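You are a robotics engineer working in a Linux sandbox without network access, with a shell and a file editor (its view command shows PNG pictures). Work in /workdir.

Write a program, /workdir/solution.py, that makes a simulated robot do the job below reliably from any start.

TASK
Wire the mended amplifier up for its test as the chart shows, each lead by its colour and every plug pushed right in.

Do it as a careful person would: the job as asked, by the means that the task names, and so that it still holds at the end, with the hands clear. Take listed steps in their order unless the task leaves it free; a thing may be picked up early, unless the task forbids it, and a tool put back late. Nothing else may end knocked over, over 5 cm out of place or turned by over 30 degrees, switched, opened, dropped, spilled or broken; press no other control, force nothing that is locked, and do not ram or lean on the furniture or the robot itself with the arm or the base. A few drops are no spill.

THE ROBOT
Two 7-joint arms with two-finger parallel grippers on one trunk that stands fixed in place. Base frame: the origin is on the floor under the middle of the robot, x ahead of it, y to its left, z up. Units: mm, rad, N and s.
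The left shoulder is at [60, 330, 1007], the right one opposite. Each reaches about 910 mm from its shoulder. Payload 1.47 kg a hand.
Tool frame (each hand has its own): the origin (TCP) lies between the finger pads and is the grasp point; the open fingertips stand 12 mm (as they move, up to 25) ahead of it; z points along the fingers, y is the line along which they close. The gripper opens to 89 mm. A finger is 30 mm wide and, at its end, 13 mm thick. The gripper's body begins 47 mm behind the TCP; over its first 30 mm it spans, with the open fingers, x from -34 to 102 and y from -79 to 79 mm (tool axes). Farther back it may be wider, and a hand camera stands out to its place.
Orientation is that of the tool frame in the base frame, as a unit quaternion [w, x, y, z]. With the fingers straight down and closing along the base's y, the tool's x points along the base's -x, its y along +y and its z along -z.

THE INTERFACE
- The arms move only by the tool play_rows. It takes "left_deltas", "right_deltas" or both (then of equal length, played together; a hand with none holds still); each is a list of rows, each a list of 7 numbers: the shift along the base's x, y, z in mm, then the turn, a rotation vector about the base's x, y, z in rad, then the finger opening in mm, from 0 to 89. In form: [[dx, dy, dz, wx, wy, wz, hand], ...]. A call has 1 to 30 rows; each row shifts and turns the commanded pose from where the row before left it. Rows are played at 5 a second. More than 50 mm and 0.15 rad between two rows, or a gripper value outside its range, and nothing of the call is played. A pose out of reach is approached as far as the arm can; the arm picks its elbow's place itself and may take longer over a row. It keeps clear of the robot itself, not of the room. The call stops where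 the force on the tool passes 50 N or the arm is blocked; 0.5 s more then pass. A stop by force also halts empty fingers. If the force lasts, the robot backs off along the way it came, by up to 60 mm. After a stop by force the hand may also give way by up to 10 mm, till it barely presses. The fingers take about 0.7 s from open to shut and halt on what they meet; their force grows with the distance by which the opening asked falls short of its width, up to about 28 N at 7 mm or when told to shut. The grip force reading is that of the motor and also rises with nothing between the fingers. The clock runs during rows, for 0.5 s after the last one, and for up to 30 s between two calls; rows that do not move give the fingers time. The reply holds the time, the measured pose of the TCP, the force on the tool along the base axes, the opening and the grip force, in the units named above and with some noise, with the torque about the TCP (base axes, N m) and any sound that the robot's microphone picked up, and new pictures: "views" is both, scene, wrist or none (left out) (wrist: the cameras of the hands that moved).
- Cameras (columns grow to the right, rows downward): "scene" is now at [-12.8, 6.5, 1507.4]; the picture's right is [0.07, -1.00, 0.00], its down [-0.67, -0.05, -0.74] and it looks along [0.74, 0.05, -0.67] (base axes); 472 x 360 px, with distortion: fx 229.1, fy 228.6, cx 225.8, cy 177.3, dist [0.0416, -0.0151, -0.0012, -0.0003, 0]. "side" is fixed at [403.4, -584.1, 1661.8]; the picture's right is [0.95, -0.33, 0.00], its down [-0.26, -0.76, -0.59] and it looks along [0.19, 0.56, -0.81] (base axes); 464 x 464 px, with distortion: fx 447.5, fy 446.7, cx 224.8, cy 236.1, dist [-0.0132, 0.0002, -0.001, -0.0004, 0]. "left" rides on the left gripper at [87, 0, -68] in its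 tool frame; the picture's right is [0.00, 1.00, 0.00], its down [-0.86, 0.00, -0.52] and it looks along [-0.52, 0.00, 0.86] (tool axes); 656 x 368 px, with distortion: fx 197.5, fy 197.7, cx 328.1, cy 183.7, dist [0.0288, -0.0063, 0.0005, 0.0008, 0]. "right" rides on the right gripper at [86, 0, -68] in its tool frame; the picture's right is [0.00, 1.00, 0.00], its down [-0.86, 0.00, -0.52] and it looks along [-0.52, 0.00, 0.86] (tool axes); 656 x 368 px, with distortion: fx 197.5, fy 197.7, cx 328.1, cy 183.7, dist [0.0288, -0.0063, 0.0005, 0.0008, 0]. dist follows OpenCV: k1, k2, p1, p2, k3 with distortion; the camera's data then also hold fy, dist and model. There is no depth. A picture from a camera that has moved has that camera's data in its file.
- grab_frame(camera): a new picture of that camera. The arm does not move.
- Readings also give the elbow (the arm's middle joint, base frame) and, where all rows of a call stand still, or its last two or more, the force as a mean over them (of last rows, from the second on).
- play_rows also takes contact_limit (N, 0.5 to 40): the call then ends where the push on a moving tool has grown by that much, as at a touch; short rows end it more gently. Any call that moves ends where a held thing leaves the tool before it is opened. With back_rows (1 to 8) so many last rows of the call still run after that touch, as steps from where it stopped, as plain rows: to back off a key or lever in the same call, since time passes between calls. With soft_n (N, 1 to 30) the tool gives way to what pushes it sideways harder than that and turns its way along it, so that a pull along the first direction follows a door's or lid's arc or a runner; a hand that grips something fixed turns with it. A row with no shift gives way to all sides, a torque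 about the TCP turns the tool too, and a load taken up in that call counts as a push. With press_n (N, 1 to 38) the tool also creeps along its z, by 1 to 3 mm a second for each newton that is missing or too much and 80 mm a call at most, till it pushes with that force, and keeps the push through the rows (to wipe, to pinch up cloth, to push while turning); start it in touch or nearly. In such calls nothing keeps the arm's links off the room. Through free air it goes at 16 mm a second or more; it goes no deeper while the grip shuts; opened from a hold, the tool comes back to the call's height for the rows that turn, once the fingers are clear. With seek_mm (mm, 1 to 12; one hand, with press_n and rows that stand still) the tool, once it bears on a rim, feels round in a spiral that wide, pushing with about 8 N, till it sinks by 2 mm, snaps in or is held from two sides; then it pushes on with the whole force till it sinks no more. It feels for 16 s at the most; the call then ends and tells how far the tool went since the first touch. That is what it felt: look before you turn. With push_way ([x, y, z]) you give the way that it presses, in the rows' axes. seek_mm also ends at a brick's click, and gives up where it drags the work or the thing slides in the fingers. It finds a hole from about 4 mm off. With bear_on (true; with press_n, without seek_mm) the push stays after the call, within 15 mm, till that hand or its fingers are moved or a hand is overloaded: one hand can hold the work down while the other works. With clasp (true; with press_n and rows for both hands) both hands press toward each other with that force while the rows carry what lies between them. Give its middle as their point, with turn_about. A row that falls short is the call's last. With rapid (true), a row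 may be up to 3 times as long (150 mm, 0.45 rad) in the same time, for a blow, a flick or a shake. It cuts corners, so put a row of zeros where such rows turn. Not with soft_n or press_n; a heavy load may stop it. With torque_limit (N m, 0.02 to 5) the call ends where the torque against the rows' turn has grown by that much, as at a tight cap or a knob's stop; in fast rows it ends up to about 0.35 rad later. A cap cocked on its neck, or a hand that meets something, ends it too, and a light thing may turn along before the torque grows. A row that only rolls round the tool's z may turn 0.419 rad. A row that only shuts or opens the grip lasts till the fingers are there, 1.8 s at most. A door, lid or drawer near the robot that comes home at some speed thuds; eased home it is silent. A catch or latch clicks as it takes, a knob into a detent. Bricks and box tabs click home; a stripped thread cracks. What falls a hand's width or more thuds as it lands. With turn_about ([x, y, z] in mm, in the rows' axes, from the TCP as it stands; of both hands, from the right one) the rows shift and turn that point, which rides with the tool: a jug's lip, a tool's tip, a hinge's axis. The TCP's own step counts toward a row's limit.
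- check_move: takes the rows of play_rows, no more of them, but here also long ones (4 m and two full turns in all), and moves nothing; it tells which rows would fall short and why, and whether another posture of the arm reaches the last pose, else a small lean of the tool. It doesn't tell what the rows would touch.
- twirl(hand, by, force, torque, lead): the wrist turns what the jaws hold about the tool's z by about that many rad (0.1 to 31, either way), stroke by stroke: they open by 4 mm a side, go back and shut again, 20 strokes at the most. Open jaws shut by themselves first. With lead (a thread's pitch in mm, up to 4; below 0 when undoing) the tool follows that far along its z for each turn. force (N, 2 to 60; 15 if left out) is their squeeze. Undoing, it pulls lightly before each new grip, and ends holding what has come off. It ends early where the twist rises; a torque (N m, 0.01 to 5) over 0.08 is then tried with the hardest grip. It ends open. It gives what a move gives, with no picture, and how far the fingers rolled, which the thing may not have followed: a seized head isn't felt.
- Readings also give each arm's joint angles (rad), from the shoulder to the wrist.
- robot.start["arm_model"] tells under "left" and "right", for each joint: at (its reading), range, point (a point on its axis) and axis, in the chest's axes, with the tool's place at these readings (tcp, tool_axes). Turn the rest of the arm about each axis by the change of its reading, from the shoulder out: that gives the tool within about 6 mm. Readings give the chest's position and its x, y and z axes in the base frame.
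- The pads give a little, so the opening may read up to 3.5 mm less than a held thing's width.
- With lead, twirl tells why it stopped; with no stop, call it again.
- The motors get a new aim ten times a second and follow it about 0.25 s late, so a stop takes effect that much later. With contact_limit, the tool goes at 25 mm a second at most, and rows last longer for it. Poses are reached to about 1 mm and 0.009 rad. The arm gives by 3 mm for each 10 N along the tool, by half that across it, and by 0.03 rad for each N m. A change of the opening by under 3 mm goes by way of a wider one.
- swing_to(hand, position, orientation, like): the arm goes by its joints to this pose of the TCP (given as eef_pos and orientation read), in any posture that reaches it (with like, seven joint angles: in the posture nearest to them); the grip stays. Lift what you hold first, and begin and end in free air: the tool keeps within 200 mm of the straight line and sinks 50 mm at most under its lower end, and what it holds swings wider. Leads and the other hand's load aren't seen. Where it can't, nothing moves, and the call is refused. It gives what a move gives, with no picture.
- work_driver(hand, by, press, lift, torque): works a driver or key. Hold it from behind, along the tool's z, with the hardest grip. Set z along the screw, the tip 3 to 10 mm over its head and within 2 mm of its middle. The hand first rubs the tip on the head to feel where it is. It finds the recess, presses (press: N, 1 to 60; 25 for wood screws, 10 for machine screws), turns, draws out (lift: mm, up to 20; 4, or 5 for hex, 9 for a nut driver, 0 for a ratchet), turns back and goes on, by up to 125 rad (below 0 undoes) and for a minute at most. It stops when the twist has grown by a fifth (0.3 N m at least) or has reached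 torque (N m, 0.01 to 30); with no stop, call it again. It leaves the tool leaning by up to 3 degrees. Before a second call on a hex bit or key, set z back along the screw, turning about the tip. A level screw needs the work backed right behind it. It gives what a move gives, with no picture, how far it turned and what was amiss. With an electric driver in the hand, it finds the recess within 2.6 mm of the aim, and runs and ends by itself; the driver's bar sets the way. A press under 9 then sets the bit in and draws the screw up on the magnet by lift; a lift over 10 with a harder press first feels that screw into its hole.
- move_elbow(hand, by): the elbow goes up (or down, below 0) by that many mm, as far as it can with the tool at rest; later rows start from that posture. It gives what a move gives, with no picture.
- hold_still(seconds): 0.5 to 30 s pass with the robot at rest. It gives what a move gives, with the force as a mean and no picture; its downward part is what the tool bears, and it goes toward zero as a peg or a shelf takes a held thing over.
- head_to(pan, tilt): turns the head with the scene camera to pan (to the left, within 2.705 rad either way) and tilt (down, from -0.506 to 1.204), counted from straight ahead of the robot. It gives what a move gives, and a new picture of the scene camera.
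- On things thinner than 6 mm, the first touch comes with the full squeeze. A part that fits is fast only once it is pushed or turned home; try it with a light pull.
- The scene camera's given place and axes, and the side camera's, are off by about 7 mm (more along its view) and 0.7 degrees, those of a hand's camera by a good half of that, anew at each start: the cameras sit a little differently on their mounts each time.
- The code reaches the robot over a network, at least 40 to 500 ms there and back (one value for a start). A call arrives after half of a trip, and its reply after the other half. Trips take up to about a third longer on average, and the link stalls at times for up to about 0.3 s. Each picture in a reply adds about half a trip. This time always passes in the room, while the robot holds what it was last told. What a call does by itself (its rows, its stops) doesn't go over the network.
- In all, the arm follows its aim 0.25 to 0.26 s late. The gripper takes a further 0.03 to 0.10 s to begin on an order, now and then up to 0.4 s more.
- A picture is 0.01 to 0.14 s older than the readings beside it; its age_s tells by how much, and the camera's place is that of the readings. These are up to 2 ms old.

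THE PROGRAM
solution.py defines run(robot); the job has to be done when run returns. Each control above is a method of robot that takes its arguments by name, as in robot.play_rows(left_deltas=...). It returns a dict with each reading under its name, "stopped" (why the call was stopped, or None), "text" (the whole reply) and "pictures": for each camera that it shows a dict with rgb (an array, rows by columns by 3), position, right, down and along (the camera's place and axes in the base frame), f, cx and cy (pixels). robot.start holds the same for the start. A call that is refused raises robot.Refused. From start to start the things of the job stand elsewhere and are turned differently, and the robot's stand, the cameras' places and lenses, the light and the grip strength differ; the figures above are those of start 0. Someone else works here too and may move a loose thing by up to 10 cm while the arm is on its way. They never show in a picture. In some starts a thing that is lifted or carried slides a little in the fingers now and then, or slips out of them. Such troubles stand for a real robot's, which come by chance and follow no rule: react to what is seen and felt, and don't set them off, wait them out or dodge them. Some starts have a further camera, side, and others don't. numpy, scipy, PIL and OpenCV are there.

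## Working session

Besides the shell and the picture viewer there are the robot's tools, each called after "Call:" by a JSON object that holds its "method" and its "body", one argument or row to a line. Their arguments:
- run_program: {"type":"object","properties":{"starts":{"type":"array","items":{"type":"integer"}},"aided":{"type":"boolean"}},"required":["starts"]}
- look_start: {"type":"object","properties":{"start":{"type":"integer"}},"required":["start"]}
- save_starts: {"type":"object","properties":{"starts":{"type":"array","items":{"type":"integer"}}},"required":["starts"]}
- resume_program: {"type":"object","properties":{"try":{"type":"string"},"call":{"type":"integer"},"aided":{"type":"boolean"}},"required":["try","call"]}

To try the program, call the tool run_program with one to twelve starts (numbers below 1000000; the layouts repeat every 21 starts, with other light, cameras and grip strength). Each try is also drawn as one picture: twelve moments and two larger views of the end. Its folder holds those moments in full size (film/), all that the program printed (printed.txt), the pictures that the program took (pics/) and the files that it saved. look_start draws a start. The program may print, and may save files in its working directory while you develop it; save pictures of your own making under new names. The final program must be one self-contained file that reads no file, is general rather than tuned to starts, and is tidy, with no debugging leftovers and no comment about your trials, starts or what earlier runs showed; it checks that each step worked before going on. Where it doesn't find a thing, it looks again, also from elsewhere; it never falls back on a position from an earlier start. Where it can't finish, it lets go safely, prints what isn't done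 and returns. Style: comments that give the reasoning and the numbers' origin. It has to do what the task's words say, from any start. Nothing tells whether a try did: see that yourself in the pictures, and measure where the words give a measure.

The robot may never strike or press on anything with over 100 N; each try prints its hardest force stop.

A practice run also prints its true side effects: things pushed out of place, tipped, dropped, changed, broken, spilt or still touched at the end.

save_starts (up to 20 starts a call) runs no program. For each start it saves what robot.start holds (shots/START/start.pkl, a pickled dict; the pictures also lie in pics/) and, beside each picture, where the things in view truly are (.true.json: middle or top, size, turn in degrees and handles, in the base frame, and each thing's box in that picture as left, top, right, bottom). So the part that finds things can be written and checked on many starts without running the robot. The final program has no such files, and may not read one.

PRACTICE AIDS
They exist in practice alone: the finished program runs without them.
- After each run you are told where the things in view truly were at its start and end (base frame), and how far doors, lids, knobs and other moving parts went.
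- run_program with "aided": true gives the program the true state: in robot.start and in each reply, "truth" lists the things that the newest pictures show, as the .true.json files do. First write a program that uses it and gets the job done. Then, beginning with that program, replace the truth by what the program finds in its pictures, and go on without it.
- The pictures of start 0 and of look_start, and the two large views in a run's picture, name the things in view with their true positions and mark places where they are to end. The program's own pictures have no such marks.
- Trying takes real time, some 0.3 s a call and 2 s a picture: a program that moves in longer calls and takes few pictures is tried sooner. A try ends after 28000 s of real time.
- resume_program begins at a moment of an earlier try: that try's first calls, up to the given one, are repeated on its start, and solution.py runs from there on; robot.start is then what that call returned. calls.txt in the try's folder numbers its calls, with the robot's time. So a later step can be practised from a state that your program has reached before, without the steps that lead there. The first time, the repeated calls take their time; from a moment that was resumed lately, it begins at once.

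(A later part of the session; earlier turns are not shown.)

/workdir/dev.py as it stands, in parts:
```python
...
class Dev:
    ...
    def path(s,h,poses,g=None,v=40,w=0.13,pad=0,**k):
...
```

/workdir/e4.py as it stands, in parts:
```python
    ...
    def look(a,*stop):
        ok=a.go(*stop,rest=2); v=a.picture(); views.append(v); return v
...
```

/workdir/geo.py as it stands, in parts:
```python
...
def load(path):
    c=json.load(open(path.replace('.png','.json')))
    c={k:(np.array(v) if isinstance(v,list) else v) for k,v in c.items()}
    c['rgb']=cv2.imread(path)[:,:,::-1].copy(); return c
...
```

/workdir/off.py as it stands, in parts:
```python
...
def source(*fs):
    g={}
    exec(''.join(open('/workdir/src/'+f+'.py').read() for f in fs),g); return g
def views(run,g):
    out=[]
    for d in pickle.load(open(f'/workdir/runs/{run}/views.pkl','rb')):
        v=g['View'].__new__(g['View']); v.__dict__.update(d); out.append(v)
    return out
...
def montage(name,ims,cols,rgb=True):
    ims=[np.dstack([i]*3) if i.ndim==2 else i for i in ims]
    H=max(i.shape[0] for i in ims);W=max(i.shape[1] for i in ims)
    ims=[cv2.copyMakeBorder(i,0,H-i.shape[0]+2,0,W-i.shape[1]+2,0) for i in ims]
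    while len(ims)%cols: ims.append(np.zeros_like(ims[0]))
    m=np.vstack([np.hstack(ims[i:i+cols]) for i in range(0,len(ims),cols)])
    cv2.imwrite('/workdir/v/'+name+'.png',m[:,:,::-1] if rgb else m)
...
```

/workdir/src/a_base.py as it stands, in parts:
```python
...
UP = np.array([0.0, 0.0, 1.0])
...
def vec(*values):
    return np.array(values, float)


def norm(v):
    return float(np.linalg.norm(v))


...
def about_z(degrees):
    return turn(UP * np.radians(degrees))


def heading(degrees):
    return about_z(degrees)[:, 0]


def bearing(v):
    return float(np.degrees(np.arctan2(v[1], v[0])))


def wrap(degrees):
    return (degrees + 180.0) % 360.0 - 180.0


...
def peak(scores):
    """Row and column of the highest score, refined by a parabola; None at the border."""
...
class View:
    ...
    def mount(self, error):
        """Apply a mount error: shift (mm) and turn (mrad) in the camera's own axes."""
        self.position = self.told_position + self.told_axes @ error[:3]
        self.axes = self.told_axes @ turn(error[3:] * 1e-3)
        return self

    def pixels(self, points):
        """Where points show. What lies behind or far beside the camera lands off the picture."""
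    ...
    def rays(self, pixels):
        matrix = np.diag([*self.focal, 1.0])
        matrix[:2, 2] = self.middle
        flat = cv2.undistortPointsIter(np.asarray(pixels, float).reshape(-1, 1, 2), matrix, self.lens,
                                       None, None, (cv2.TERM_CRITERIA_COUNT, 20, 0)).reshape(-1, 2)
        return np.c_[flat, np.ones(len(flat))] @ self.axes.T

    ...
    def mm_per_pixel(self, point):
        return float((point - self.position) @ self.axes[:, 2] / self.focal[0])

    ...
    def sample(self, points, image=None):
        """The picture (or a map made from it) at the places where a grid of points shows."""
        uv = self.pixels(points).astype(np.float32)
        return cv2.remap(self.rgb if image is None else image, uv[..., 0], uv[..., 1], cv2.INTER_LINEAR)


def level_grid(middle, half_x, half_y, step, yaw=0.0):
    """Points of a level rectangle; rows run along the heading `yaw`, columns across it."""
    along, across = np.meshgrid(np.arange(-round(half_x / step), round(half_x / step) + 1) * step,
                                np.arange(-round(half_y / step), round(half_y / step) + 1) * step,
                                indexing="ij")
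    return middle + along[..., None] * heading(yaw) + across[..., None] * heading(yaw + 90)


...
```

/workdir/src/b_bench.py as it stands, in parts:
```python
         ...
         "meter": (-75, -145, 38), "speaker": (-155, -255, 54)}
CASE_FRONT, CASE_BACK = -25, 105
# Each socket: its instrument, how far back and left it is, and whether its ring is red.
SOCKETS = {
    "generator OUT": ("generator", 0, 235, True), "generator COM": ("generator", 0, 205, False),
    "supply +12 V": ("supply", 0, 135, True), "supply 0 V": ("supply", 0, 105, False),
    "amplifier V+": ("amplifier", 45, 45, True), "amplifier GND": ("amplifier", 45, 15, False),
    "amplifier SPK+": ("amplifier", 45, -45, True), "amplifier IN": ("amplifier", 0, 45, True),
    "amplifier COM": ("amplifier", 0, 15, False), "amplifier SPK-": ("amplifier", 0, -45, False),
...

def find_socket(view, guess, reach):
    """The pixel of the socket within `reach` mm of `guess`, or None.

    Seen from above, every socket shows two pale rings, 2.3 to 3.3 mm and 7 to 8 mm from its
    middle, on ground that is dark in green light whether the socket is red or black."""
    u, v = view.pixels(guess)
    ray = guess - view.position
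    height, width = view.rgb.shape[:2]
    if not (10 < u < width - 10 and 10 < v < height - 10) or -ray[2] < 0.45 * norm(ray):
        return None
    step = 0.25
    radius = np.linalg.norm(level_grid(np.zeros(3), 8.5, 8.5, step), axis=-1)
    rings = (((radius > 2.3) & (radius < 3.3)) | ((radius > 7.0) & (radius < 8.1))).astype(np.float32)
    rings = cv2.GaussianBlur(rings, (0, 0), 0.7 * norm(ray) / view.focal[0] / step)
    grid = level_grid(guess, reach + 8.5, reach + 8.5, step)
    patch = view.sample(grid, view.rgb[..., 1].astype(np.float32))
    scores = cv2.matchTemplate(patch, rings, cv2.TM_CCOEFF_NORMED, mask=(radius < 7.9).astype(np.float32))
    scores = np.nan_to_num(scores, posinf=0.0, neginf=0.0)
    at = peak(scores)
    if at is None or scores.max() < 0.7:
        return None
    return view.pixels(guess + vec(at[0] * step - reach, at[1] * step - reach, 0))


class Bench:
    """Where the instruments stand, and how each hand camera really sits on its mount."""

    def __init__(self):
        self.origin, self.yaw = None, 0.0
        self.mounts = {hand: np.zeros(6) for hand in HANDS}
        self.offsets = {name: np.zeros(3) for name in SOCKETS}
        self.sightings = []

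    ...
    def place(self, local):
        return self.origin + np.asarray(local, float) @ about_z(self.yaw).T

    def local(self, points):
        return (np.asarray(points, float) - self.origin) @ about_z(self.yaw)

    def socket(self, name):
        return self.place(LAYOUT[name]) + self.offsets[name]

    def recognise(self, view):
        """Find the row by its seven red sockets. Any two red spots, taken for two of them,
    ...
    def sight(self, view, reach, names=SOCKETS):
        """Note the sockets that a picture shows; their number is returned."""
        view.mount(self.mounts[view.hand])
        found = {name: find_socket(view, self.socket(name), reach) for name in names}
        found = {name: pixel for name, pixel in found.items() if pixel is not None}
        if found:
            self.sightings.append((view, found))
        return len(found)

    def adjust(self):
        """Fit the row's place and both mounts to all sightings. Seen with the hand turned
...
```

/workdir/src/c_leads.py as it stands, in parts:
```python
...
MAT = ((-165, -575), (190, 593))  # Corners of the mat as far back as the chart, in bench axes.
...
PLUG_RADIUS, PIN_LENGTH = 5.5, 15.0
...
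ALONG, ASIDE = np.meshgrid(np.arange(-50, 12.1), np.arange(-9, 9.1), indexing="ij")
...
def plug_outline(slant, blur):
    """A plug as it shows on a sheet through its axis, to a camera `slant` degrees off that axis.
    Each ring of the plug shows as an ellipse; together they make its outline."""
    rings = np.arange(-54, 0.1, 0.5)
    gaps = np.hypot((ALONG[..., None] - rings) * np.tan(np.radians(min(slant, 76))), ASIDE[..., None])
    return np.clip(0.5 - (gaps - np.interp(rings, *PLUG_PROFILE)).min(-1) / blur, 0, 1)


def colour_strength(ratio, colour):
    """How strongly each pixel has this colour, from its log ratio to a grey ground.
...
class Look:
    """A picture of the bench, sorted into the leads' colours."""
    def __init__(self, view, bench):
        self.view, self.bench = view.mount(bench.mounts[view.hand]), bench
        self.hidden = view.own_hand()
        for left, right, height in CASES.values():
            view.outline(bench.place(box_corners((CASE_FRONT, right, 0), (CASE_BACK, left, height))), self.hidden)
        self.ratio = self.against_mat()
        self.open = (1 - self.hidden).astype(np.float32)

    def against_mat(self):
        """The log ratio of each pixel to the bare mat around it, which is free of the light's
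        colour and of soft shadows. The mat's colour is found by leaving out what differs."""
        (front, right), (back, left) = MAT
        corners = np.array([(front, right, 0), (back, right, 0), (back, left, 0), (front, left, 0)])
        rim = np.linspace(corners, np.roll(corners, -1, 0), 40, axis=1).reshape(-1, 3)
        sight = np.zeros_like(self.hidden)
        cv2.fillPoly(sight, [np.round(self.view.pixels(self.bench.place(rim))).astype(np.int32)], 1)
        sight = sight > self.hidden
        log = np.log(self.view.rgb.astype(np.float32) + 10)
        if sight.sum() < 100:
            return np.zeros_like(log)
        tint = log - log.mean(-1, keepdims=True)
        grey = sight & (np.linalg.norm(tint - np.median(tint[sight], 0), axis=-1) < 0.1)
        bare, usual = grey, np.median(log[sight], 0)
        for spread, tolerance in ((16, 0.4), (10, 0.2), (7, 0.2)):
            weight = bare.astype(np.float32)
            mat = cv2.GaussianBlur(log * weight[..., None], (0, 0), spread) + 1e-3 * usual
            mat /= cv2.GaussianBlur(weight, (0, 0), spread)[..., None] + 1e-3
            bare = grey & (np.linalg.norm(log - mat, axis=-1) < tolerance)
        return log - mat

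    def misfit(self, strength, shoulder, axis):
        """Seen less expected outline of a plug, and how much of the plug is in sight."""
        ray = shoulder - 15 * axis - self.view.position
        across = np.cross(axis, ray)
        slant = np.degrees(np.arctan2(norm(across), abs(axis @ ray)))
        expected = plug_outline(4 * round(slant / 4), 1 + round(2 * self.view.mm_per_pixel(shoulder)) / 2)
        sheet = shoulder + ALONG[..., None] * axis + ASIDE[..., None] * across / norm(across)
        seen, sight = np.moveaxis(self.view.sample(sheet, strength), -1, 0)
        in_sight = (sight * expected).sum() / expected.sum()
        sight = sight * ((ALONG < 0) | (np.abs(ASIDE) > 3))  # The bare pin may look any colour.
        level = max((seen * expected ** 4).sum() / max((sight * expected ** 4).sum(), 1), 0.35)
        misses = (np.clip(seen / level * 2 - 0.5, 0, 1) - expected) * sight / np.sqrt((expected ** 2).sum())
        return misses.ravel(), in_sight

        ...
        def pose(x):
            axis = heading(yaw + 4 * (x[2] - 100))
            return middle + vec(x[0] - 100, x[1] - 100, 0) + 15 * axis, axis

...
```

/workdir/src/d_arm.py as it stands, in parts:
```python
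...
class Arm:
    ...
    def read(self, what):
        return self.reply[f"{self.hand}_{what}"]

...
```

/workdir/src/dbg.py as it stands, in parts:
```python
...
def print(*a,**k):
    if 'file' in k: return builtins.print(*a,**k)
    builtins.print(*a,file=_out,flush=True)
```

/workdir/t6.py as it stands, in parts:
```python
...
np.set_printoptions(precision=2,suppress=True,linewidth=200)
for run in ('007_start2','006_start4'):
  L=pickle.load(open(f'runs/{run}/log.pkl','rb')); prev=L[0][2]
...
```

View /workdir/v/a.png

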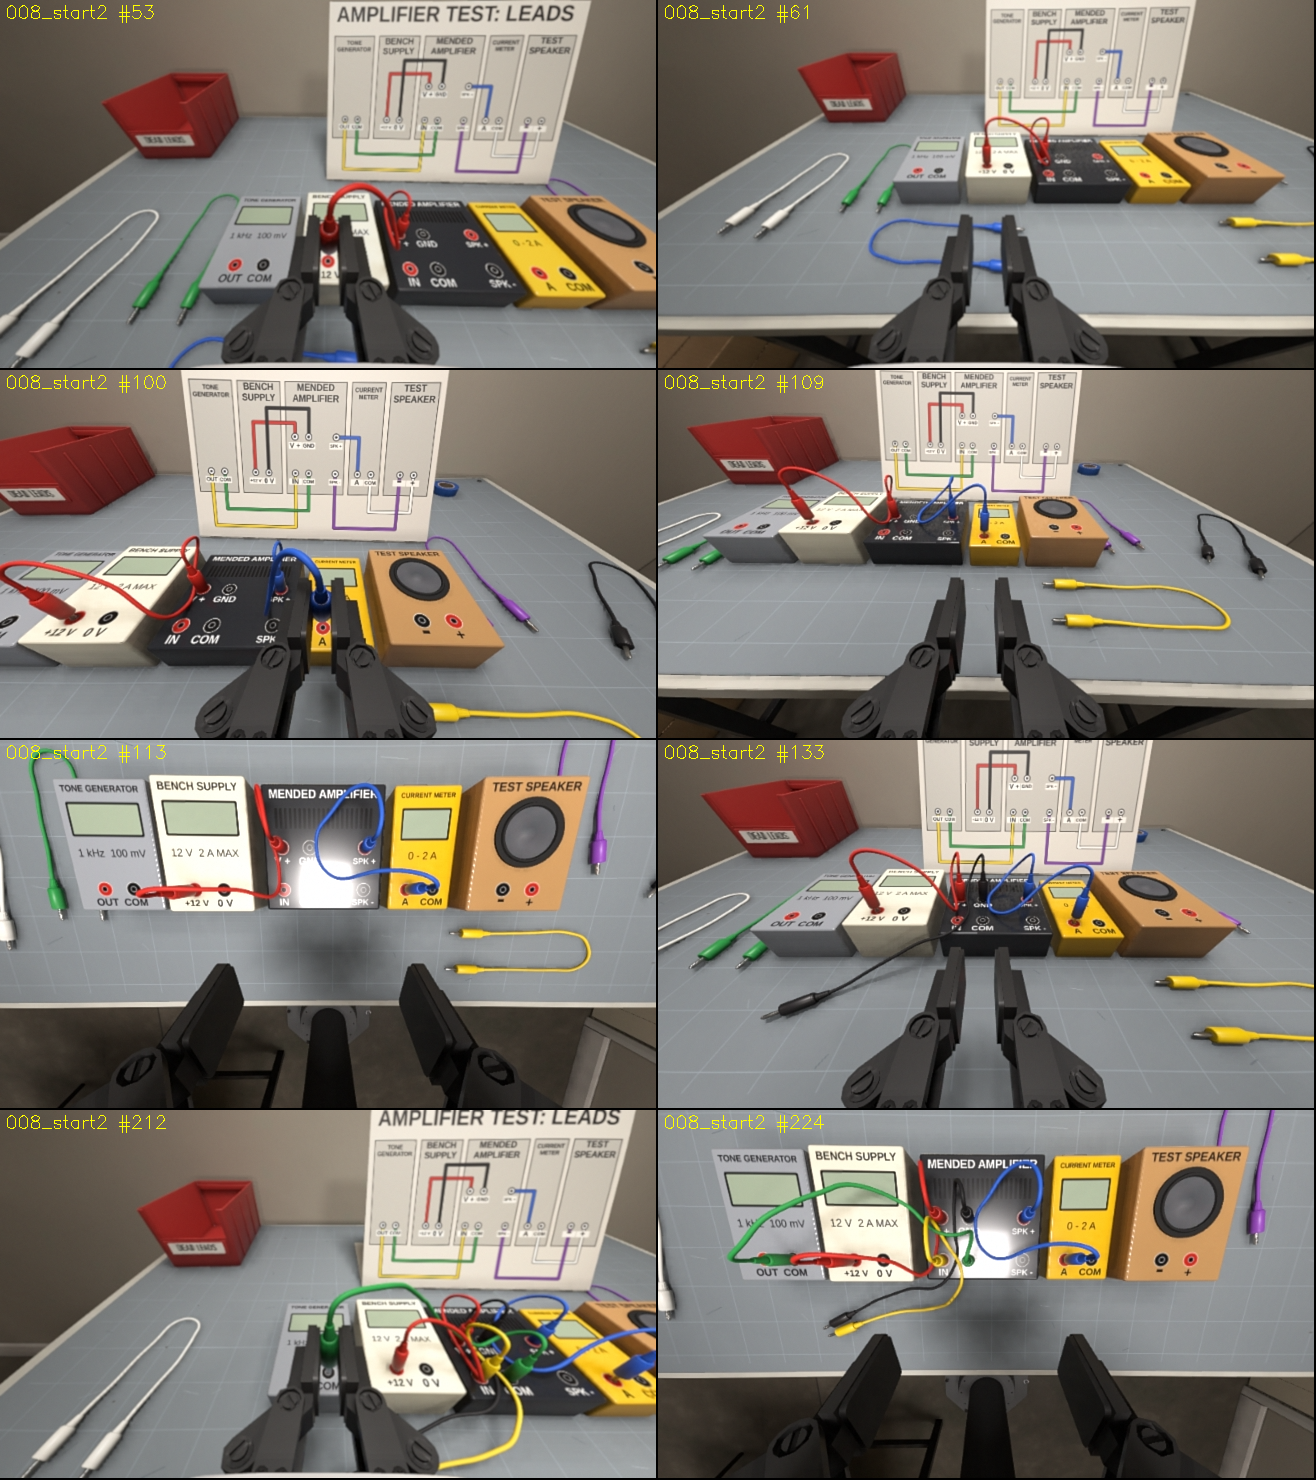

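```bash
cd /workdir && python3 - <<'E'
s=open('/workdir/src/c_leads.py').read()
a=s.index('    def misfit'); 
s=s[:a]+'''    def strength(self, colour):
        """Two maps of the picture: how strong the colour is, and what is not hidden."""
        if colour not in self.strengths:
            self.strengths[colour] = np.dstack([colour_strength(self.ratio, colour) * self.open, self.open])
        return self.strengths[colour]

    def misfit(self, plug):
        """Seen less expected outline of a plug, and how much of the plug is in sight."""
        ray = plug.middle - self.view.position
        across = np.cross(plug.axis, ray)
        slant = np.degrees(np.arctan2(norm(across), abs(plug.axis @ ray)))
        expected = plug_outline(4 * round(slant / 4), 1 + round(2 * self.view.mm_per_pixel(plug.middle)) / 2)
        sheet = plug.shoulder + ALONG[..., None] * plug.axis + ASIDE[..., None] * across / norm(across)
        seen, sight = np.moveaxis(self.view.sample(sheet, self.strength(plug.colour)), -1, 0)
        in_sight = (sight * expected).sum() / expected.sum()
        sight = sight * ((ALONG < 0) | (np.abs(ASIDE) > 3))  # The bare pin may look any colour.
        level = max((seen * expected ** 4).sum() / max((sight * expected ** 4).sum(), 1), 0.35)
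        misses = (np.clip(seen / level * 2 - 0.5, 0, 1) - expected) * sight / np.sqrt((expected ** 2).sum())
        return misses.ravel(), in_sight

    def score(self, plug):
        """1 for a perfect match. Plugs give over 0.85; cables and the bench's edge under 0.75."""
        misses, in_sight = self.misfit(plug)
        return in_sight - misses @ misses / max(in_sight, 0.1)

    def plugs(self, colour, least):
        """The plugs of a colour that lie on the bench, the surest first."""
        (front, right), (back, left) = MAT
        grid = level_grid(self.bench.place(((front + back) / 2, (left + right) / 2, PLUG_RADIUS)),
                          (back - front) / 2 + 15, (left - right) / 2 + 15, 1.0, self.bench.yaw)
        flat = np.minimum(self.view.sample(grid, self.strength(colour))[..., 0], 1.0)
        # A plug's body fills a small square, unlike a cable, and leaves a large one mostly bare.
        body = cv2.morphologyEx(flat, cv2.MORPH_OPEN, np.ones((6, 6), np.uint8))
        body = cv2.GaussianBlur(body, (0, 0), 3) - 2 * cv2.blur(body, (61, 61))
        body[np.linalg.norm(grid - self.view.position, axis=-1) > 420] = 0
        found = []
        for _ in range(8):
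            i, j = np.unravel_index(np.argmax(body), body.shape)
            if body[i, j] < 0.15:
                break
            cv2.circle(body, (int(j), int(i)), 16, 0, -1)
            plug = max((Plug(colour, grid[i, j], yaw) for yaw in range(0, 360, 20)), key=self.score).fitted([self])
            found.append(max(plug, Plug(colour, plug.middle, plug.yaw + 180).fitted([self]), key=lambda p: p.score))
        return distinct(plug for plug in found if plug.score > least)


class Plug:
    """A loose plug. Its pin points along the heading `yaw` and `dip` degrees down."""

    def __init__(self, colour, middle, yaw, dip=0.0):
        self.colour, self.middle, self.yaw, self.dip, self.score = colour, middle, yaw, dip, 0.0
        self.axis = heading(yaw) * np.cos(np.radians(dip)) - UP * np.sin(np.radians(dip))
        self.shoulder = middle + 15 * self.axis

    def fitted(self, looks):
        """The plug near this one that fits the pictures best. Height and dip need two."""
        # The unknowns are counted from 100, which makes the trial steps 0.5 mm and 2 degrees.
        def moved(x):
            dx, dy, turned, dz, dipped = np.r_[x - 100, 0, 0][:5]
            return Plug(self.colour, self.middle + vec(dx, dy, dz), self.yaw + 4 * turned, self.dip + 4 * dipped)

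        plug = moved(least_squares(lambda x: np.concatenate([look.misfit(moved(x))[0] for look in looks]),
                                   np.full(3 if len(looks) == 1 else 5, 100.0),
                                   diff_step=0.005, max_nfev=12 * len(looks), xtol=1e-3 / len(looks) ** 2).x)
        plug.score = float(np.mean([look.score(plug) for look in looks]))
        return plug


def distinct(plugs):
    kept = []
    for plug in sorted(plugs, key=lambda p: -p.score):
        if all(norm(plug.middle - other.middle) > 18 for other in kept):
            kept.append(plug)
    return kept
'''
s=s.replace("self.open = (1 - self.hidden).astype(np.float32)","self.open, self.strengths = (1 - self.hidden).astype(np.float32), {}")
s=s.replace('''        bare, usual = grey, np.median(log[sight], 0)''','''        bare, usual = grey, np.median(log[sight], 0)''')
open('/workdir/src/c_leads.py','w').write(s)
E
cat >> off.py <<'E'
def replay(run,g,nsurvey=8):
    """bench and {call number: (view, truth, kind)} from a Spy log"""
    from scipy.spatial.transform import Rotation as Ro
    L=pickle.load(open(f'/workdir/runs/{run}/log.pkl','rb')); prev=L[0][2]; out={}; b=g['Bench']()
    for n,(name,k,o) in enumerate(L):
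        if 'left_eef_pos' in o: prev=o
        if name=='grab_frame' and k['camera'] in ('left','right'):
            h=k['camera']; w,x,y,z=prev[h+'_orientation']
            v=g['View'](o['pictures'][h],h,(np.array(prev[h+'_eef_pos']),Ro.from_quat([x,y,z,w]).as_matrix()),prev[h+'_grip_width'])
            out[n]=(v,o.get('truth',[]))
    f=f'/workdir/runs/{run}/bench.pkl'
    if os.path.exists(f): b.__dict__.update(pickle.load(open(f,'rb')))
    else:
        for v,_ in list(out.values())[:nsurvey]:
            if b.origin is None: b.recognise(v)
            b.sight(v,14); b.adjust()
        b.sightings=[]; pickle.dump(b.__dict__,open(f,'wb'))
    for v,_ in out.values(): v.mount(b.mounts[v.hand])
    return b,out
E
cat > t8.py <<'E'
from off import *
g=source('a_base','b_bench','c_leads'); globals().update({k:v for k,v in g.items() if not k.startswith('__')})
for run in sys.argv[1:]:
    b,V=replay(run,g); ns=list(V)
    for i,n in enumerate(ns):
        v,tr=V[n]
        if i>8 and 20<v.opening<24 and V[ns[i-1]][0].opening>80:
            T=[t for t in tr if t['name'].endswith('plug')]
            t=min(T,key=lambda t:norm(np.array(t['centre'])+(0,0,85)-v.pose[0]))
            if norm(np.array(t['centre'])+(0,0,85)-v.pose[0])>30: continue
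            c=t['name'].split()[0]; A=Look(V[ns[i-1]][0],b); B=Look(v,b)
            p=min(A.plugs(c,0.6),key=lambda p:norm(p.middle-t['centre'])); q=p.fitted([A,B])
            cen=q.shoulder-5.5*q.axis; d=(cen-t['centre'])@about_z(q.yaw)
            print(run[4:],n,c[:3],f"dip {q.dip:5.1f} true {90-t['tilt']:3d} err {d} yawerr {wrap(q.yaw-t['yaw']+90):.0f} scores {p.score:.2f} {A.score(q):.2f} {B.score(q):.2f}")
E
python3 t8.py 008_start0 008_start2 008_start9 008_start1
```

```text
start0 25 red dip   0.5 true   0 err [-0.09  0.92 -1.06] yawerr 1 scores 0.97 0.97 0.97
start0 46 red dip   7.0 true  17 err [-1.36  0.13  1.91] yawerr 12 scores 0.97 0.96 0.95
start0 65 blu dip   1.4 true   0 err [-1.46  0.3   2.2 ] yawerr -1 scores 0.97 0.97 0.98
start0 88 blu dip   4.2 true   7 err [ 0.1   0.87 -2.38] yawerr 163 scores 0.97 0.97 0.96
start0 111 bla dip  -3.4 true   0 err [-1.17  1.41  1.22] yawerr 1 scores 0.88 0.88 0.87
start0 133 bla dip  -0.7 true   0 err [-0.22 -0.38  2.08] yawerr -179 scores 0.93 0.95 0.69
start0 141 yel dip   3.3 true   0 err [-1.08 -0.08 -1.66] yawerr 0 scores 0.96 0.95 0.97
start0 155 gre dip  -0.0 true   0 err [ 0.73  0.49 -0.34] yawerr 1 scores 0.97 0.97 0.97
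start0 176 gre dip  -0.2 true   0 err [-0.74  0.68  0.91] yawerr 1 scores 0.97 0.96 0.96
start2 25 red dip   3.5 true   0 err [-0.62  0.79  1.47] yawerr 1 scores 0.97 0.97 0.98
start2 47 red dip  12.2 true  10 err [-1.92 -0.06  4.69] yawerr -175 scores 0.97 0.92 0.98
start2 71 blu dip   1.1 true   0 err [-0.81 -0.69  3.17] yawerr 0 scores 0.97 0.97 0.98
start2 94 blu dip  17.3 true  16 err [ 0.7   0.47 -0.53] yawerr 176 scores 0.97 0.98 0.98
start2 117 bla dip   0.2 true   0 err [0.69 0.94 0.74] yawerr 0 scores 0.93 0.96 0.91
start2 139 bla dip   2.5 true   0 err [0.03 0.42 1.27] yawerr -180 scores 0.94 0.94 0.75
start2 147 yel dip  -0.3 true   0 err [ 0.46  1.49 -0.96] yawerr 1 scores 0.97 0.96 0.98
start2 169 yel dip   5.8 true   0 err [-0.39  0.2   1.22] yawerr 180 scores 0.87 0.88 0.96
start2 184 gre dip   0.3 true   0 err [ 0.74 -0.12 -0.04] yawerr 0 scores 0.98 0.98 0.99
start2 206 gre dip   1.9 true   0 err [-1.5  -0.73  2.43] yawerr -179 scores 0.97 0.95 0.98
start9 25 red dip   1.7 true   0 err [0.17 0.17 0.31] yawerr 0 scores 0.98 0.97 0.98
start9 48 red dip  25.0 true  20 err [-0.7   0.13 -0.42] yawerr 170 scores 0.95 0.96 0.96
start9 74 blu dip   0.1 true   0 err [-0.53  0.54  2.96] yawerr 0 scores 0.97 0.97 0.98
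start9 97 blu dip  17.0 true  16 err [ 0.82  1.9  -1.85] yawerr 176 scores 0.97 0.97 0.97
start9 120 bla dip  -1.0 true   0 err [0.27 0.29 0.4 ] yawerr -1 scores 0.94 0.94 0.88
start9 143 bla dip  -0.9 true   0 err [-1.07  0.52  3.03] yawerr -180 scores 0.95 0.95 0.74
start9 151 yel dip   1.8 true   0 err [-1.    0.9  -0.32] yawerr 0 scores 0.96 0.96 0.97
start9 173 yel dip   2.5 true   0 err [-0.82  0.33  1.34] yawerr 180 scores 0.87 0.88 0.97
start9 188 gre dip  -0.6 true   0 err [-0.27  0.25  2.48] yawerr -0 scores 0.97 0.97 0.97
start1 25 red dip  -2.2 true   0 err [-1.3   0.81 -0.34] yawerr 0 scores 0.97 0.95 0.96
start1 48 red dip  15.1 true  11 err [-2.78  0.67  6.72] yawerr -177 scores 0.97 0.87 0.97
start1 67 blu dip   9.0 true   0 err [-1.79  0.46  6.57] yawerr -1 scores 0.97 0.95 0.97
start1 92 blu dip  17.8 true  16 err [0.74 1.88 0.74] yawerr 176 scores 0.97 0.97 0.98
numpy/_core/fromnumeric.py:3860: RuntimeWarning: Mean of empty slice.
  return _methods._mean(a, axis=axis, dtype=dtype,
numpy/_core/_methods.py:144: RuntimeWarning: invalid value encountered in scalar divide
  ret = ret.dtype.type(ret / rcount)
```

```bash
cd /workdir && cat > t9.py <<'E'
from off import *
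g=source('a_base','b_bench','c_leads'); globals().update({k:v for k,v in g.items() if not k.startswith('__')})
ims=[]
for run in ('008_start1','008_start0','008_start9'):
    b,V=replay(run,g); ns=list(V)[:8]; print(run,b.origin,b.mounts)
    b2=Bench(); v=V[ns[0]][0].mount(np.zeros(6)); b2.recognise(v); print(' first',b2.origin,b2.yaw,b2.sight(v,14))
    print(' with final',[len([1 for n in SOCKETS if find_socket(V[k][0].mount(b.mounts[V[k][0].hand]),b.socket(n),6) is not None]) for k in ns])
    if run!='008_start9': ims+=[cv2.resize(V[ns[0]][0].rgb[150:330,120:540],None,fx=1.6,fy=1.6),cv2.resize(V[ns[7]][0].rgb[0:180,100:520],None,fx=1.6,fy=1.6,interpolation=cv2.INTER_CUBIC)]
b,V=replay('008_start2',g); ims+=[cv2.resize(V[k][0].rgb[0:220,180:600],None,fx=1.6,fy=1.6,interpolation=cv2.INTER_CUBIC) for k in (33,100)]
montage('a',ims,2)
E
python3 t9.py 2>&1 | grep -v Warn
```

```text
008_start1 [668.66   8.91 741.68] {'left': array([-0.27,  7.86, -3.77, -5.81,  1.49, -1.19]), 'right': array([ -0.36,   0.47,  -2.37,   2.03,  -1.07, -13.06])}
 first [663.93   9.77 733.3 ] -0.09229889864309371 0
 with final [0, 2, 11, 0, 8, 5, 11, 10]
008_start0 [669.79   9.32 742.07] {'left': array([ 3.9 ,  3.86, -0.49, -4.5 ,  0.98,  2.72]), 'right': array([ 2.11,  2.69, -6.02, -0.55,  3.33, -2.22])}
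 first [666.07   5.46 739.2 ] 0.13847138628773337 6
 with final [6, 5, 11, 9, 5, 5, 10, 8]
008_start9 [669.09   9.33 742.14] {'left': array([ 1.07,  3.47, -2.05,  3.89,  1.07,  1.5 ]), 'right': array([-0.71,  1.59, -5.92,  2.74, -5.35,  4.11])}
 first [668.19   8.15 739.68] 0.11355971501239992 6
 with final [6, 5, 11, 6, 8, 5, 10, 10]
```

View /workdir/v/a.png

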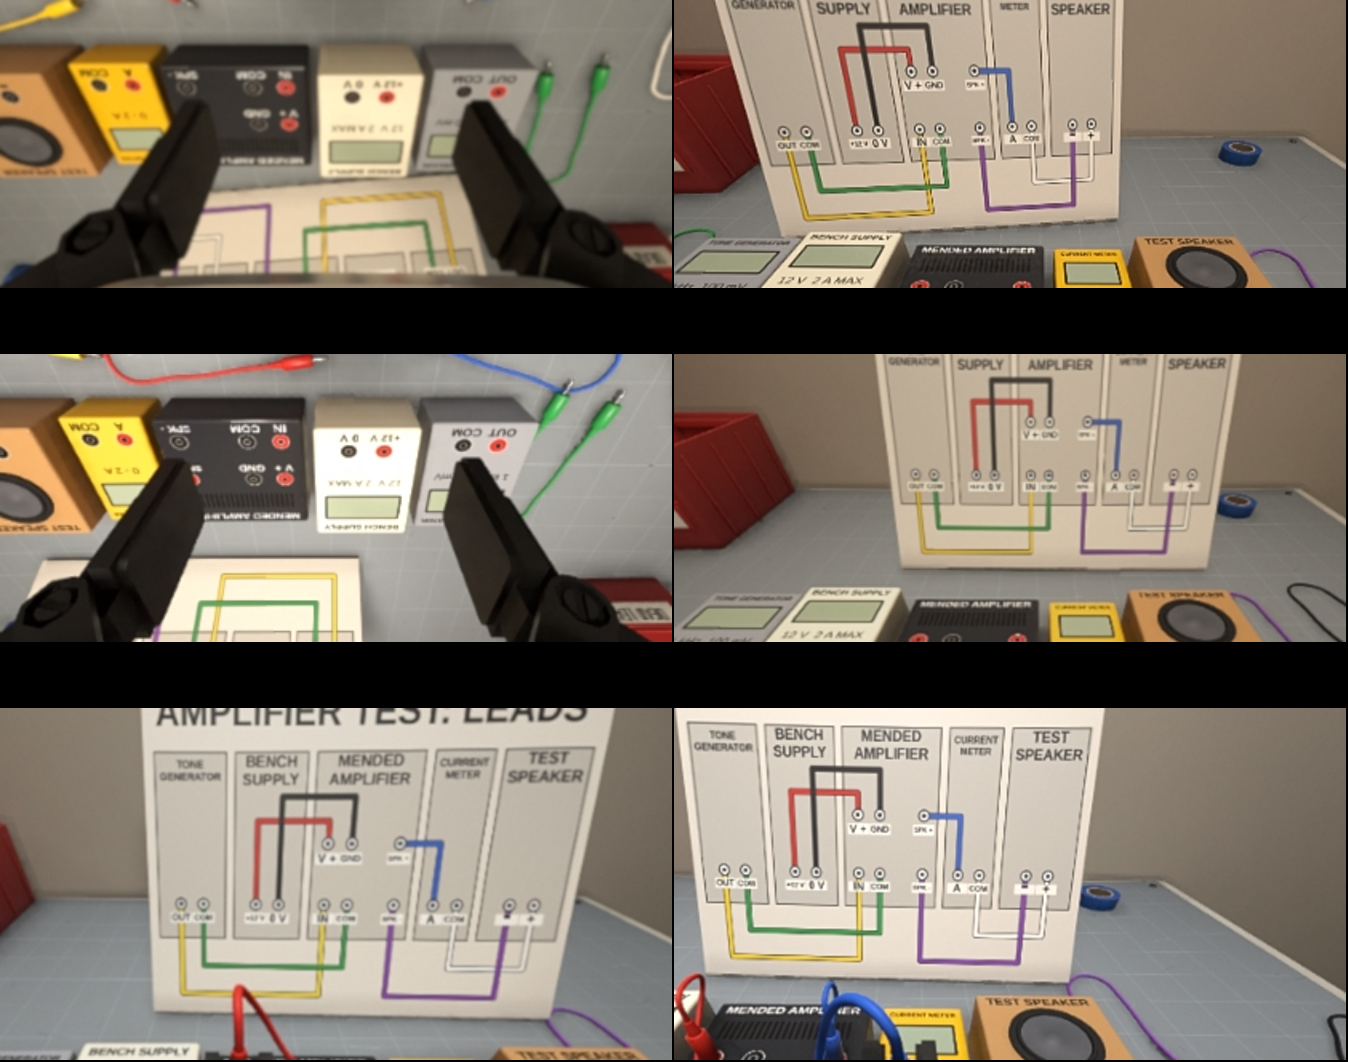

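```bash
cd /workdir && python3 - <<'E'
s=open('/workdir/src/b_bench.py').read()
a=s.index('def find_socket'); b=s.index('class Bench')
s=s[:a]+'''def find_socket(view, name, guess, reach):
    """The pixel of a socket that lies within `reach` mm of `guess`, or None.

    In green light every socket looks alike: a dark disc with pale rings 2.3 to 3.3 mm and
    7 to 8 mm from its middle. A soft lens leaves only the disc, so two blurs are tried."""
    u, v = view.pixels(guess)
    ray = guess - view.position
    height, width = view.rgb.shape[:2]
    if not (10 < u < width - 10 and 10 < v < height - 10) or -ray[2] < 0.45 * norm(ray):
        return None
    step, half = 0.25, 10.0
    radius = np.linalg.norm(level_grid(np.zeros(3), half, half, step), axis=-1)
    shades = np.float32([0.05, 0.5, 0.12, 0.6, SHADES[SOCKETS[name][0]]])
    drawing = shades[np.digitize(radius, [2.3, 3.3, 7.0, 8.1])]
    patch = view.sample(level_grid(guess, reach + half, reach + half, step), view.rgb[..., 1].astype(np.float32))
    scores = max((np.nan_to_num(cv2.matchTemplate(
        patch, cv2.GaussianBlur(drawing, (0, 0), blur * norm(ray) / view.focal[0] / step), cv2.TM_CCOEFF_NORMED,
        mask=(radius < 9.5).astype(np.float32)), posinf=0.0, neginf=0.0) for blur in (0.6, 1.3)), key=np.max)
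    at = peak(scores)
    if at is None or scores.max() < 0.8:
        return None
    return view.pixels(guess + vec(at[0] * step - reach, at[1] * step - reach, 0))


'''+s[b:]
s=s.replace("CASE_FRONT, CASE_BACK = -25, 105\n","CASE_FRONT, CASE_BACK = -25, 105\nSHADES = {\"generator\": 0.5, \"supply\": 0.9, \"amplifier\": 0.18, \"meter\": 0.7, \"speaker\": 0.5}  # In green light.\n")
s=s.replace("find_socket(view, self.socket(name), reach)","find_socket(view, name, self.socket(name), reach)")
open('/workdir/src/b_bench.py','w').write(s)
E
cat > t9.py <<'E'
from off import *
g=source('a_base','b_bench','c_leads'); globals().update({k:v for k,v in g.items() if not k.startswith('__')})
for run in ('008_start1','008_start0','008_start9','008_start2','006_start15','006_start4'):
    f=f'runs/{run}/bench.pkl'
    b,V=replay(run,g) if os.path.exists(f) else (None,None)
    vs=[V[k][0] for k in list(V)[:8]] if b else views(run,g)
    b2=Bench(); b2.recognise(vs[0].mount(np.zeros(6))); n=[]
    for v in vs: n.append(b2.sight(v,14)); r=b2.adjust()
    print(run,n,round(r,3),b2.origin,round(b2.yaw,2),np.abs(list(b2.offsets.values())).max(0), b and b2.mounts['left']-b.mounts['left'])
seen=set()
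for s in range(20):
    for f in glob.glob(f'shots/{s}/pics/*.true.json'):
        J=json.load(open(f)); J=J if isinstance(J,list) else list(J.values())[0]
        for t in J:
            if 'chart' in t['name'] and s not in seen: seen.add(s); print(s,{k:v for k,v in t.items() if k not in ('box','name')})
E
python3 t9.py 2>&1 | cut -c1-220
```

```text
008_start1 [8, 4, 9, 8, 9, 4, 8, 9] 0.092 [669.04   9.17 741.7 ] -0.05 [0.11 0.25 0.24] [-0.16  0.59 -0.46  4.92 -1.59  0.86]
008_start0 [9, 5, 10, 9, 7, 5, 8, 8] 0.149 [669.64   9.14 741.93] -0.02 [0.12 0.39 0.56] [ 0.09  0.9  -0.12  3.6  -0.38  0.54]
008_start9 [8, 5, 9, 8, 8, 5, 7, 9] 0.121 [669.28   9.2  741.96] 0.01 [0.1  0.33 0.59] [ 0.04 -0.32 -0.08 -0.84  0.12  0.03]
008_start2 [8, 4, 8, 8, 9, 5, 9, 8] 0.129 [669.13   9.33 742.15] -0.01 [0.06 0.2  0.17] [0.06 0.88 0.02 5.54 0.67 1.07]
006_start15 [9, 1, 8, 10, 7, 1, 8, 8] 0.065 [670.45  59.88 742.09] 0.02 [0.11 0.19 0.65] None
006_start4 [7, 1, 10, 8, 6, 1, 7, 8] 0.078 [670.66 110.26 742.07] 0.05 [0.17 0.31 0.34] None
Traceback (most recent call last):
  File "/workdir/t9.py", line 14, in <module>
    for t in J:
             ^
TypeError: 'float' object is not iterable
```

```bash
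cd /workdir && python3 - <<'E'
s=open('/workdir/src/b_bench.py').read()
a=s.index('    step, half = 0.25'); b=s.index('class Bench')
s=s[:a]+'''    step, half = 0.25, 10.0
    radius = np.linalg.norm(level_grid(np.zeros(3), half, half, step), axis=-1)
    zones = np.digitize(radius, [2.3, 3.3, 7.0, 8.1])
    patch = view.sample(level_grid(guess, reach + half, reach + half, step), view.rgb[..., 1].astype(np.float32))
    for shades, blur, rim, least in (([0, 1, 0, 1, 0], 0.7, 7.9, 0.7),
                                     ([0.05, 0.5, 0.12, 0.6, SHADES[SOCKETS[name][0]]], 1.3, 8.8, 0.85)):
        drawing = cv2.GaussianBlur(np.float32(shades)[zones], (0, 0), blur * norm(ray) / view.focal[0] / step)
        scores = cv2.matchTemplate(patch, drawing, cv2.TM_CCOEFF_NORMED, mask=np.float32(radius < rim))
        scores = np.nan_to_num(scores, posinf=0.0, neginf=0.0)
        at = peak(scores)
        if at is not None and scores.max() > least:
            return view.pixels(guess + vec(at[0] * step - reach, at[1] * step - reach, 0))
    return None


'''+s[b:]
s=s.replace("A soft lens leaves only the disc, so two blurs are tried.","The rings give the truest middle; the disc against its case\n    serves where a soft lens has blurred them away.")
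open('/workdir/src/b_bench.py','w').write(s)
E
sed -i '/^seen=set/,$d' t9.py; cat >> t9.py <<'E'
J=json.load(open('shots/0/pics/000_scene.true.json')); print(type(J), list(J)[:10] if isinstance(J,dict) else '')
names=set()
for s in range(20):
    for f in glob.glob(f'shots/{s}/pics/*.true.json'):
        for v in json.load(open(f)).values():
            if isinstance(v,list):
                for t in v:
                    if isinstance(t,dict): names.add(t['name'])
print(names)
# chart geometry from two views
b,V=replay('008_start2',g); ims=[]
for k in (33,100):
    ims.append(cv2.resize(V[k][0].rgb[0:200,170:600],None,fx=3,fy=3,interpolation=cv2.INTER_CUBIC))
montage('a',ims,1)
E
python3 t9.py 2>&1 | cut -c1-420
```

```text
008_start1 [8, 5, 11, 8, 10, 5, 11, 11] 0.092 [669.04   9.16 741.66] -0.05 [0.1  0.22 0.27] [-0.27  0.5  -0.4   4.52 -1.31  0.83]
008_start0 [10, 5, 11, 11, 7, 5, 10, 10] 0.135 [669.69   9.22 741.95] -0.02 [0.12 0.32 0.52] [-0.02  0.55 -0.07  2.19 -0.09  0.43]
008_start9 [9, 5, 11, 9, 10, 5, 10, 11] 0.125 [669.21   9.25 742.01] -0.0 [0.12 0.3  0.55] [-0.05 -0.25 -0.03 -0.7   0.27  0.12]
008_start2 [9, 5, 11, 9, 10, 5, 10, 10] 0.133 [669.11   9.33 742.22] -0.02 [0.11 0.19 0.29] [0.06 0.78 0.05 5.13 0.67 1.09]
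006_start15 [11, 1, 11, 11, 7, 1, 9, 9] 0.071 [670.44  59.89 742.08] 0.01 [0.1  0.24 0.7 ] None
006_start4 [10, 1, 11, 11, 9, 1, 10, 11] 0.074 [670.69 110.25 742.1 ] 0.05 [0.14 0.35 0.38] None
<class 'dict'> ['time_s', 'things']
{'green plug', 'white test lead', 'yellow test lead', 'red test lead', 'blue test lead', 'blue plug', 'black test lead', 'yellow plug', 'green test lead', 'black plug', 'red plug'}
```

View /workdir/v/a.png

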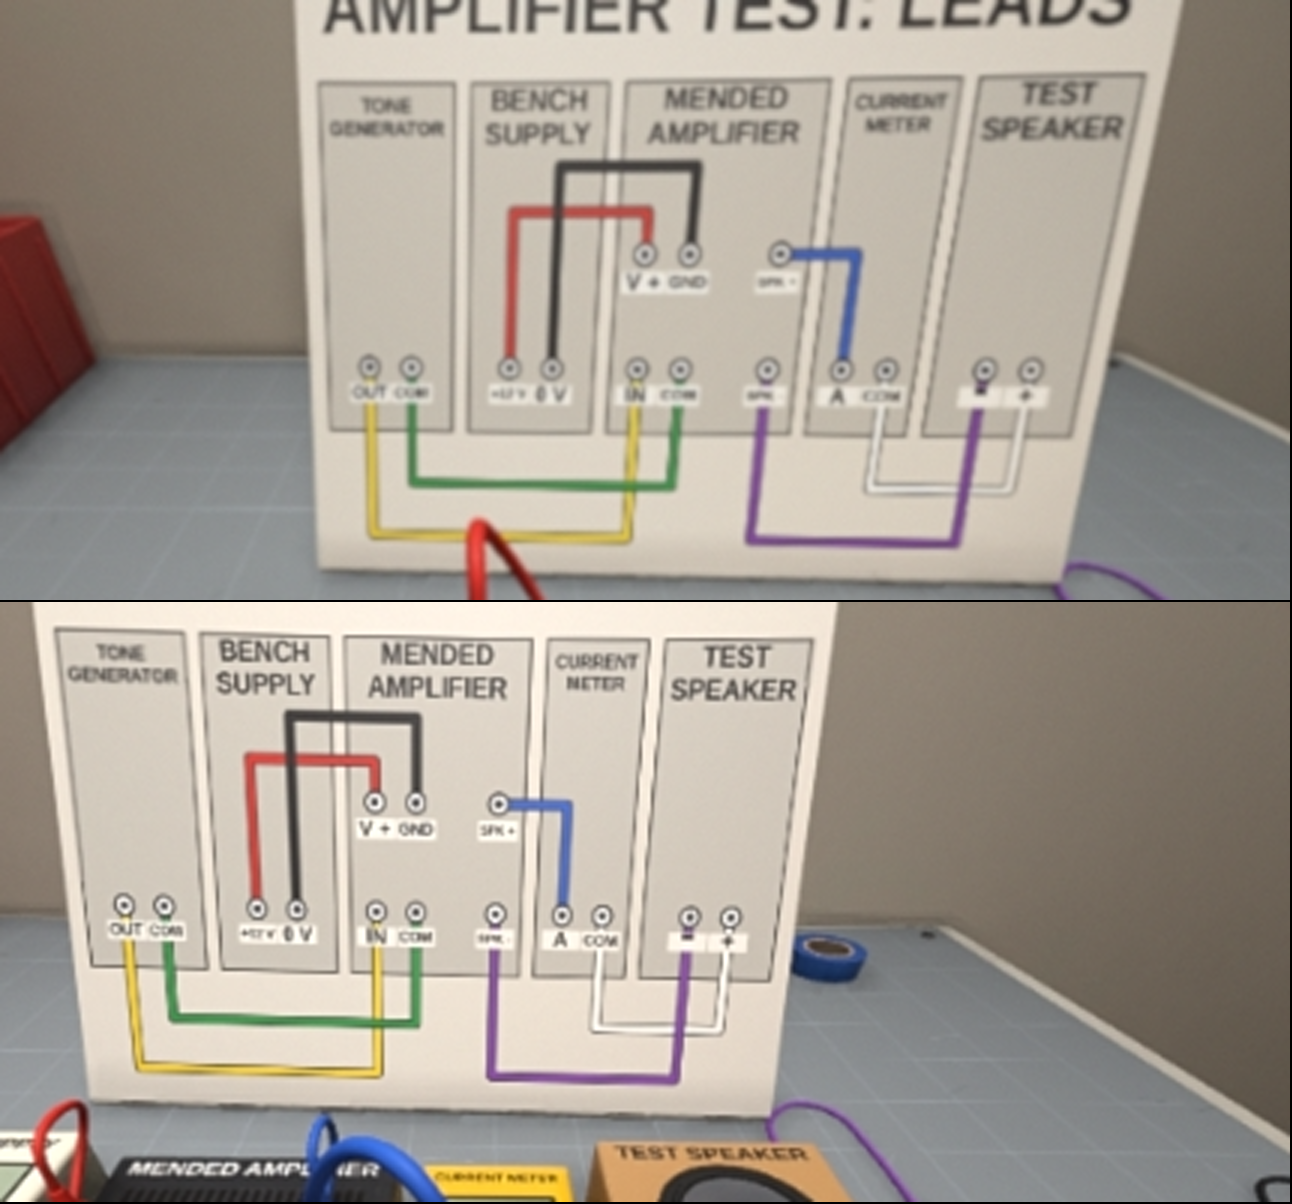

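```bash
cd /workdir && cat > t10.py <<'E'
from off import *
g=source('a_base','b_bench','c_leads'); globals().update({k:v for k,v in g.items() if not k.startswith('__')})
b,V=replay('008_start2',g); A,B=V[33][0],V[100][0]
P={'BL':((319,568),(90,1100)),'BR':((1063,582),(773,1116)),'OUT':((369.5,367),(124,905)),'+':((1030,370.5),(730,917.5)),'IN':((637,369),(376,911)),'V+':((645,254),(374.5,802)),'SPK+':((780,253.5),(498,804)),'pTL':((318,83),(56,629)),'pTR':((1145,73),(812,640)),'pBL':((330,429),(92,967)),'pBR':((1072,436),(770,981))}
out={}
for k,(a,c) in P.items():
    M=np.zeros((3,3));r=np.zeros(3)
    for v,uv in ((A,np.array(a)),(B,np.array(c)-(0,602))):
        d=v.rays([(uv+0.5)/3-0.5+(170,0)])[0]; d/=norm(d); N=np.eye(3)-np.outer(d,d); M+=N; r+=N@v.position
    out[k]=b.local(np.linalg.solve(M,r))
e=out['BL']-out['BR']; print(norm(e),bearing(e)-90); mid=(out['BL']+out['BR'])/2; print(mid)
for k in out: print(k,(out[k]-mid*(1,1,0))@about_z(bearing(e)-90))
E
python3 t10.py
```

```text
421.48010759047236 -1.2036067498708292
[193.16 -72.52   5.42]
BL [  0.   210.74   5.64]
BR [  -0.   -210.74    5.19]
OUT [ 56.05 178.18 104.52]
+ [  57.35 -172.6   103.79]
IN [ 57.12  32.26 104.3 ]
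V+ [ 85.44  32.18 154.04]
SPK+ [ 85.85 -37.13 154.01]
pTL [126.29 201.15 221.84]
pTR [ 126.31 -199.75  222.29]
pBL [ 41.22 201.96  73.76]
pBR [  39.46 -199.35   74.54]
```

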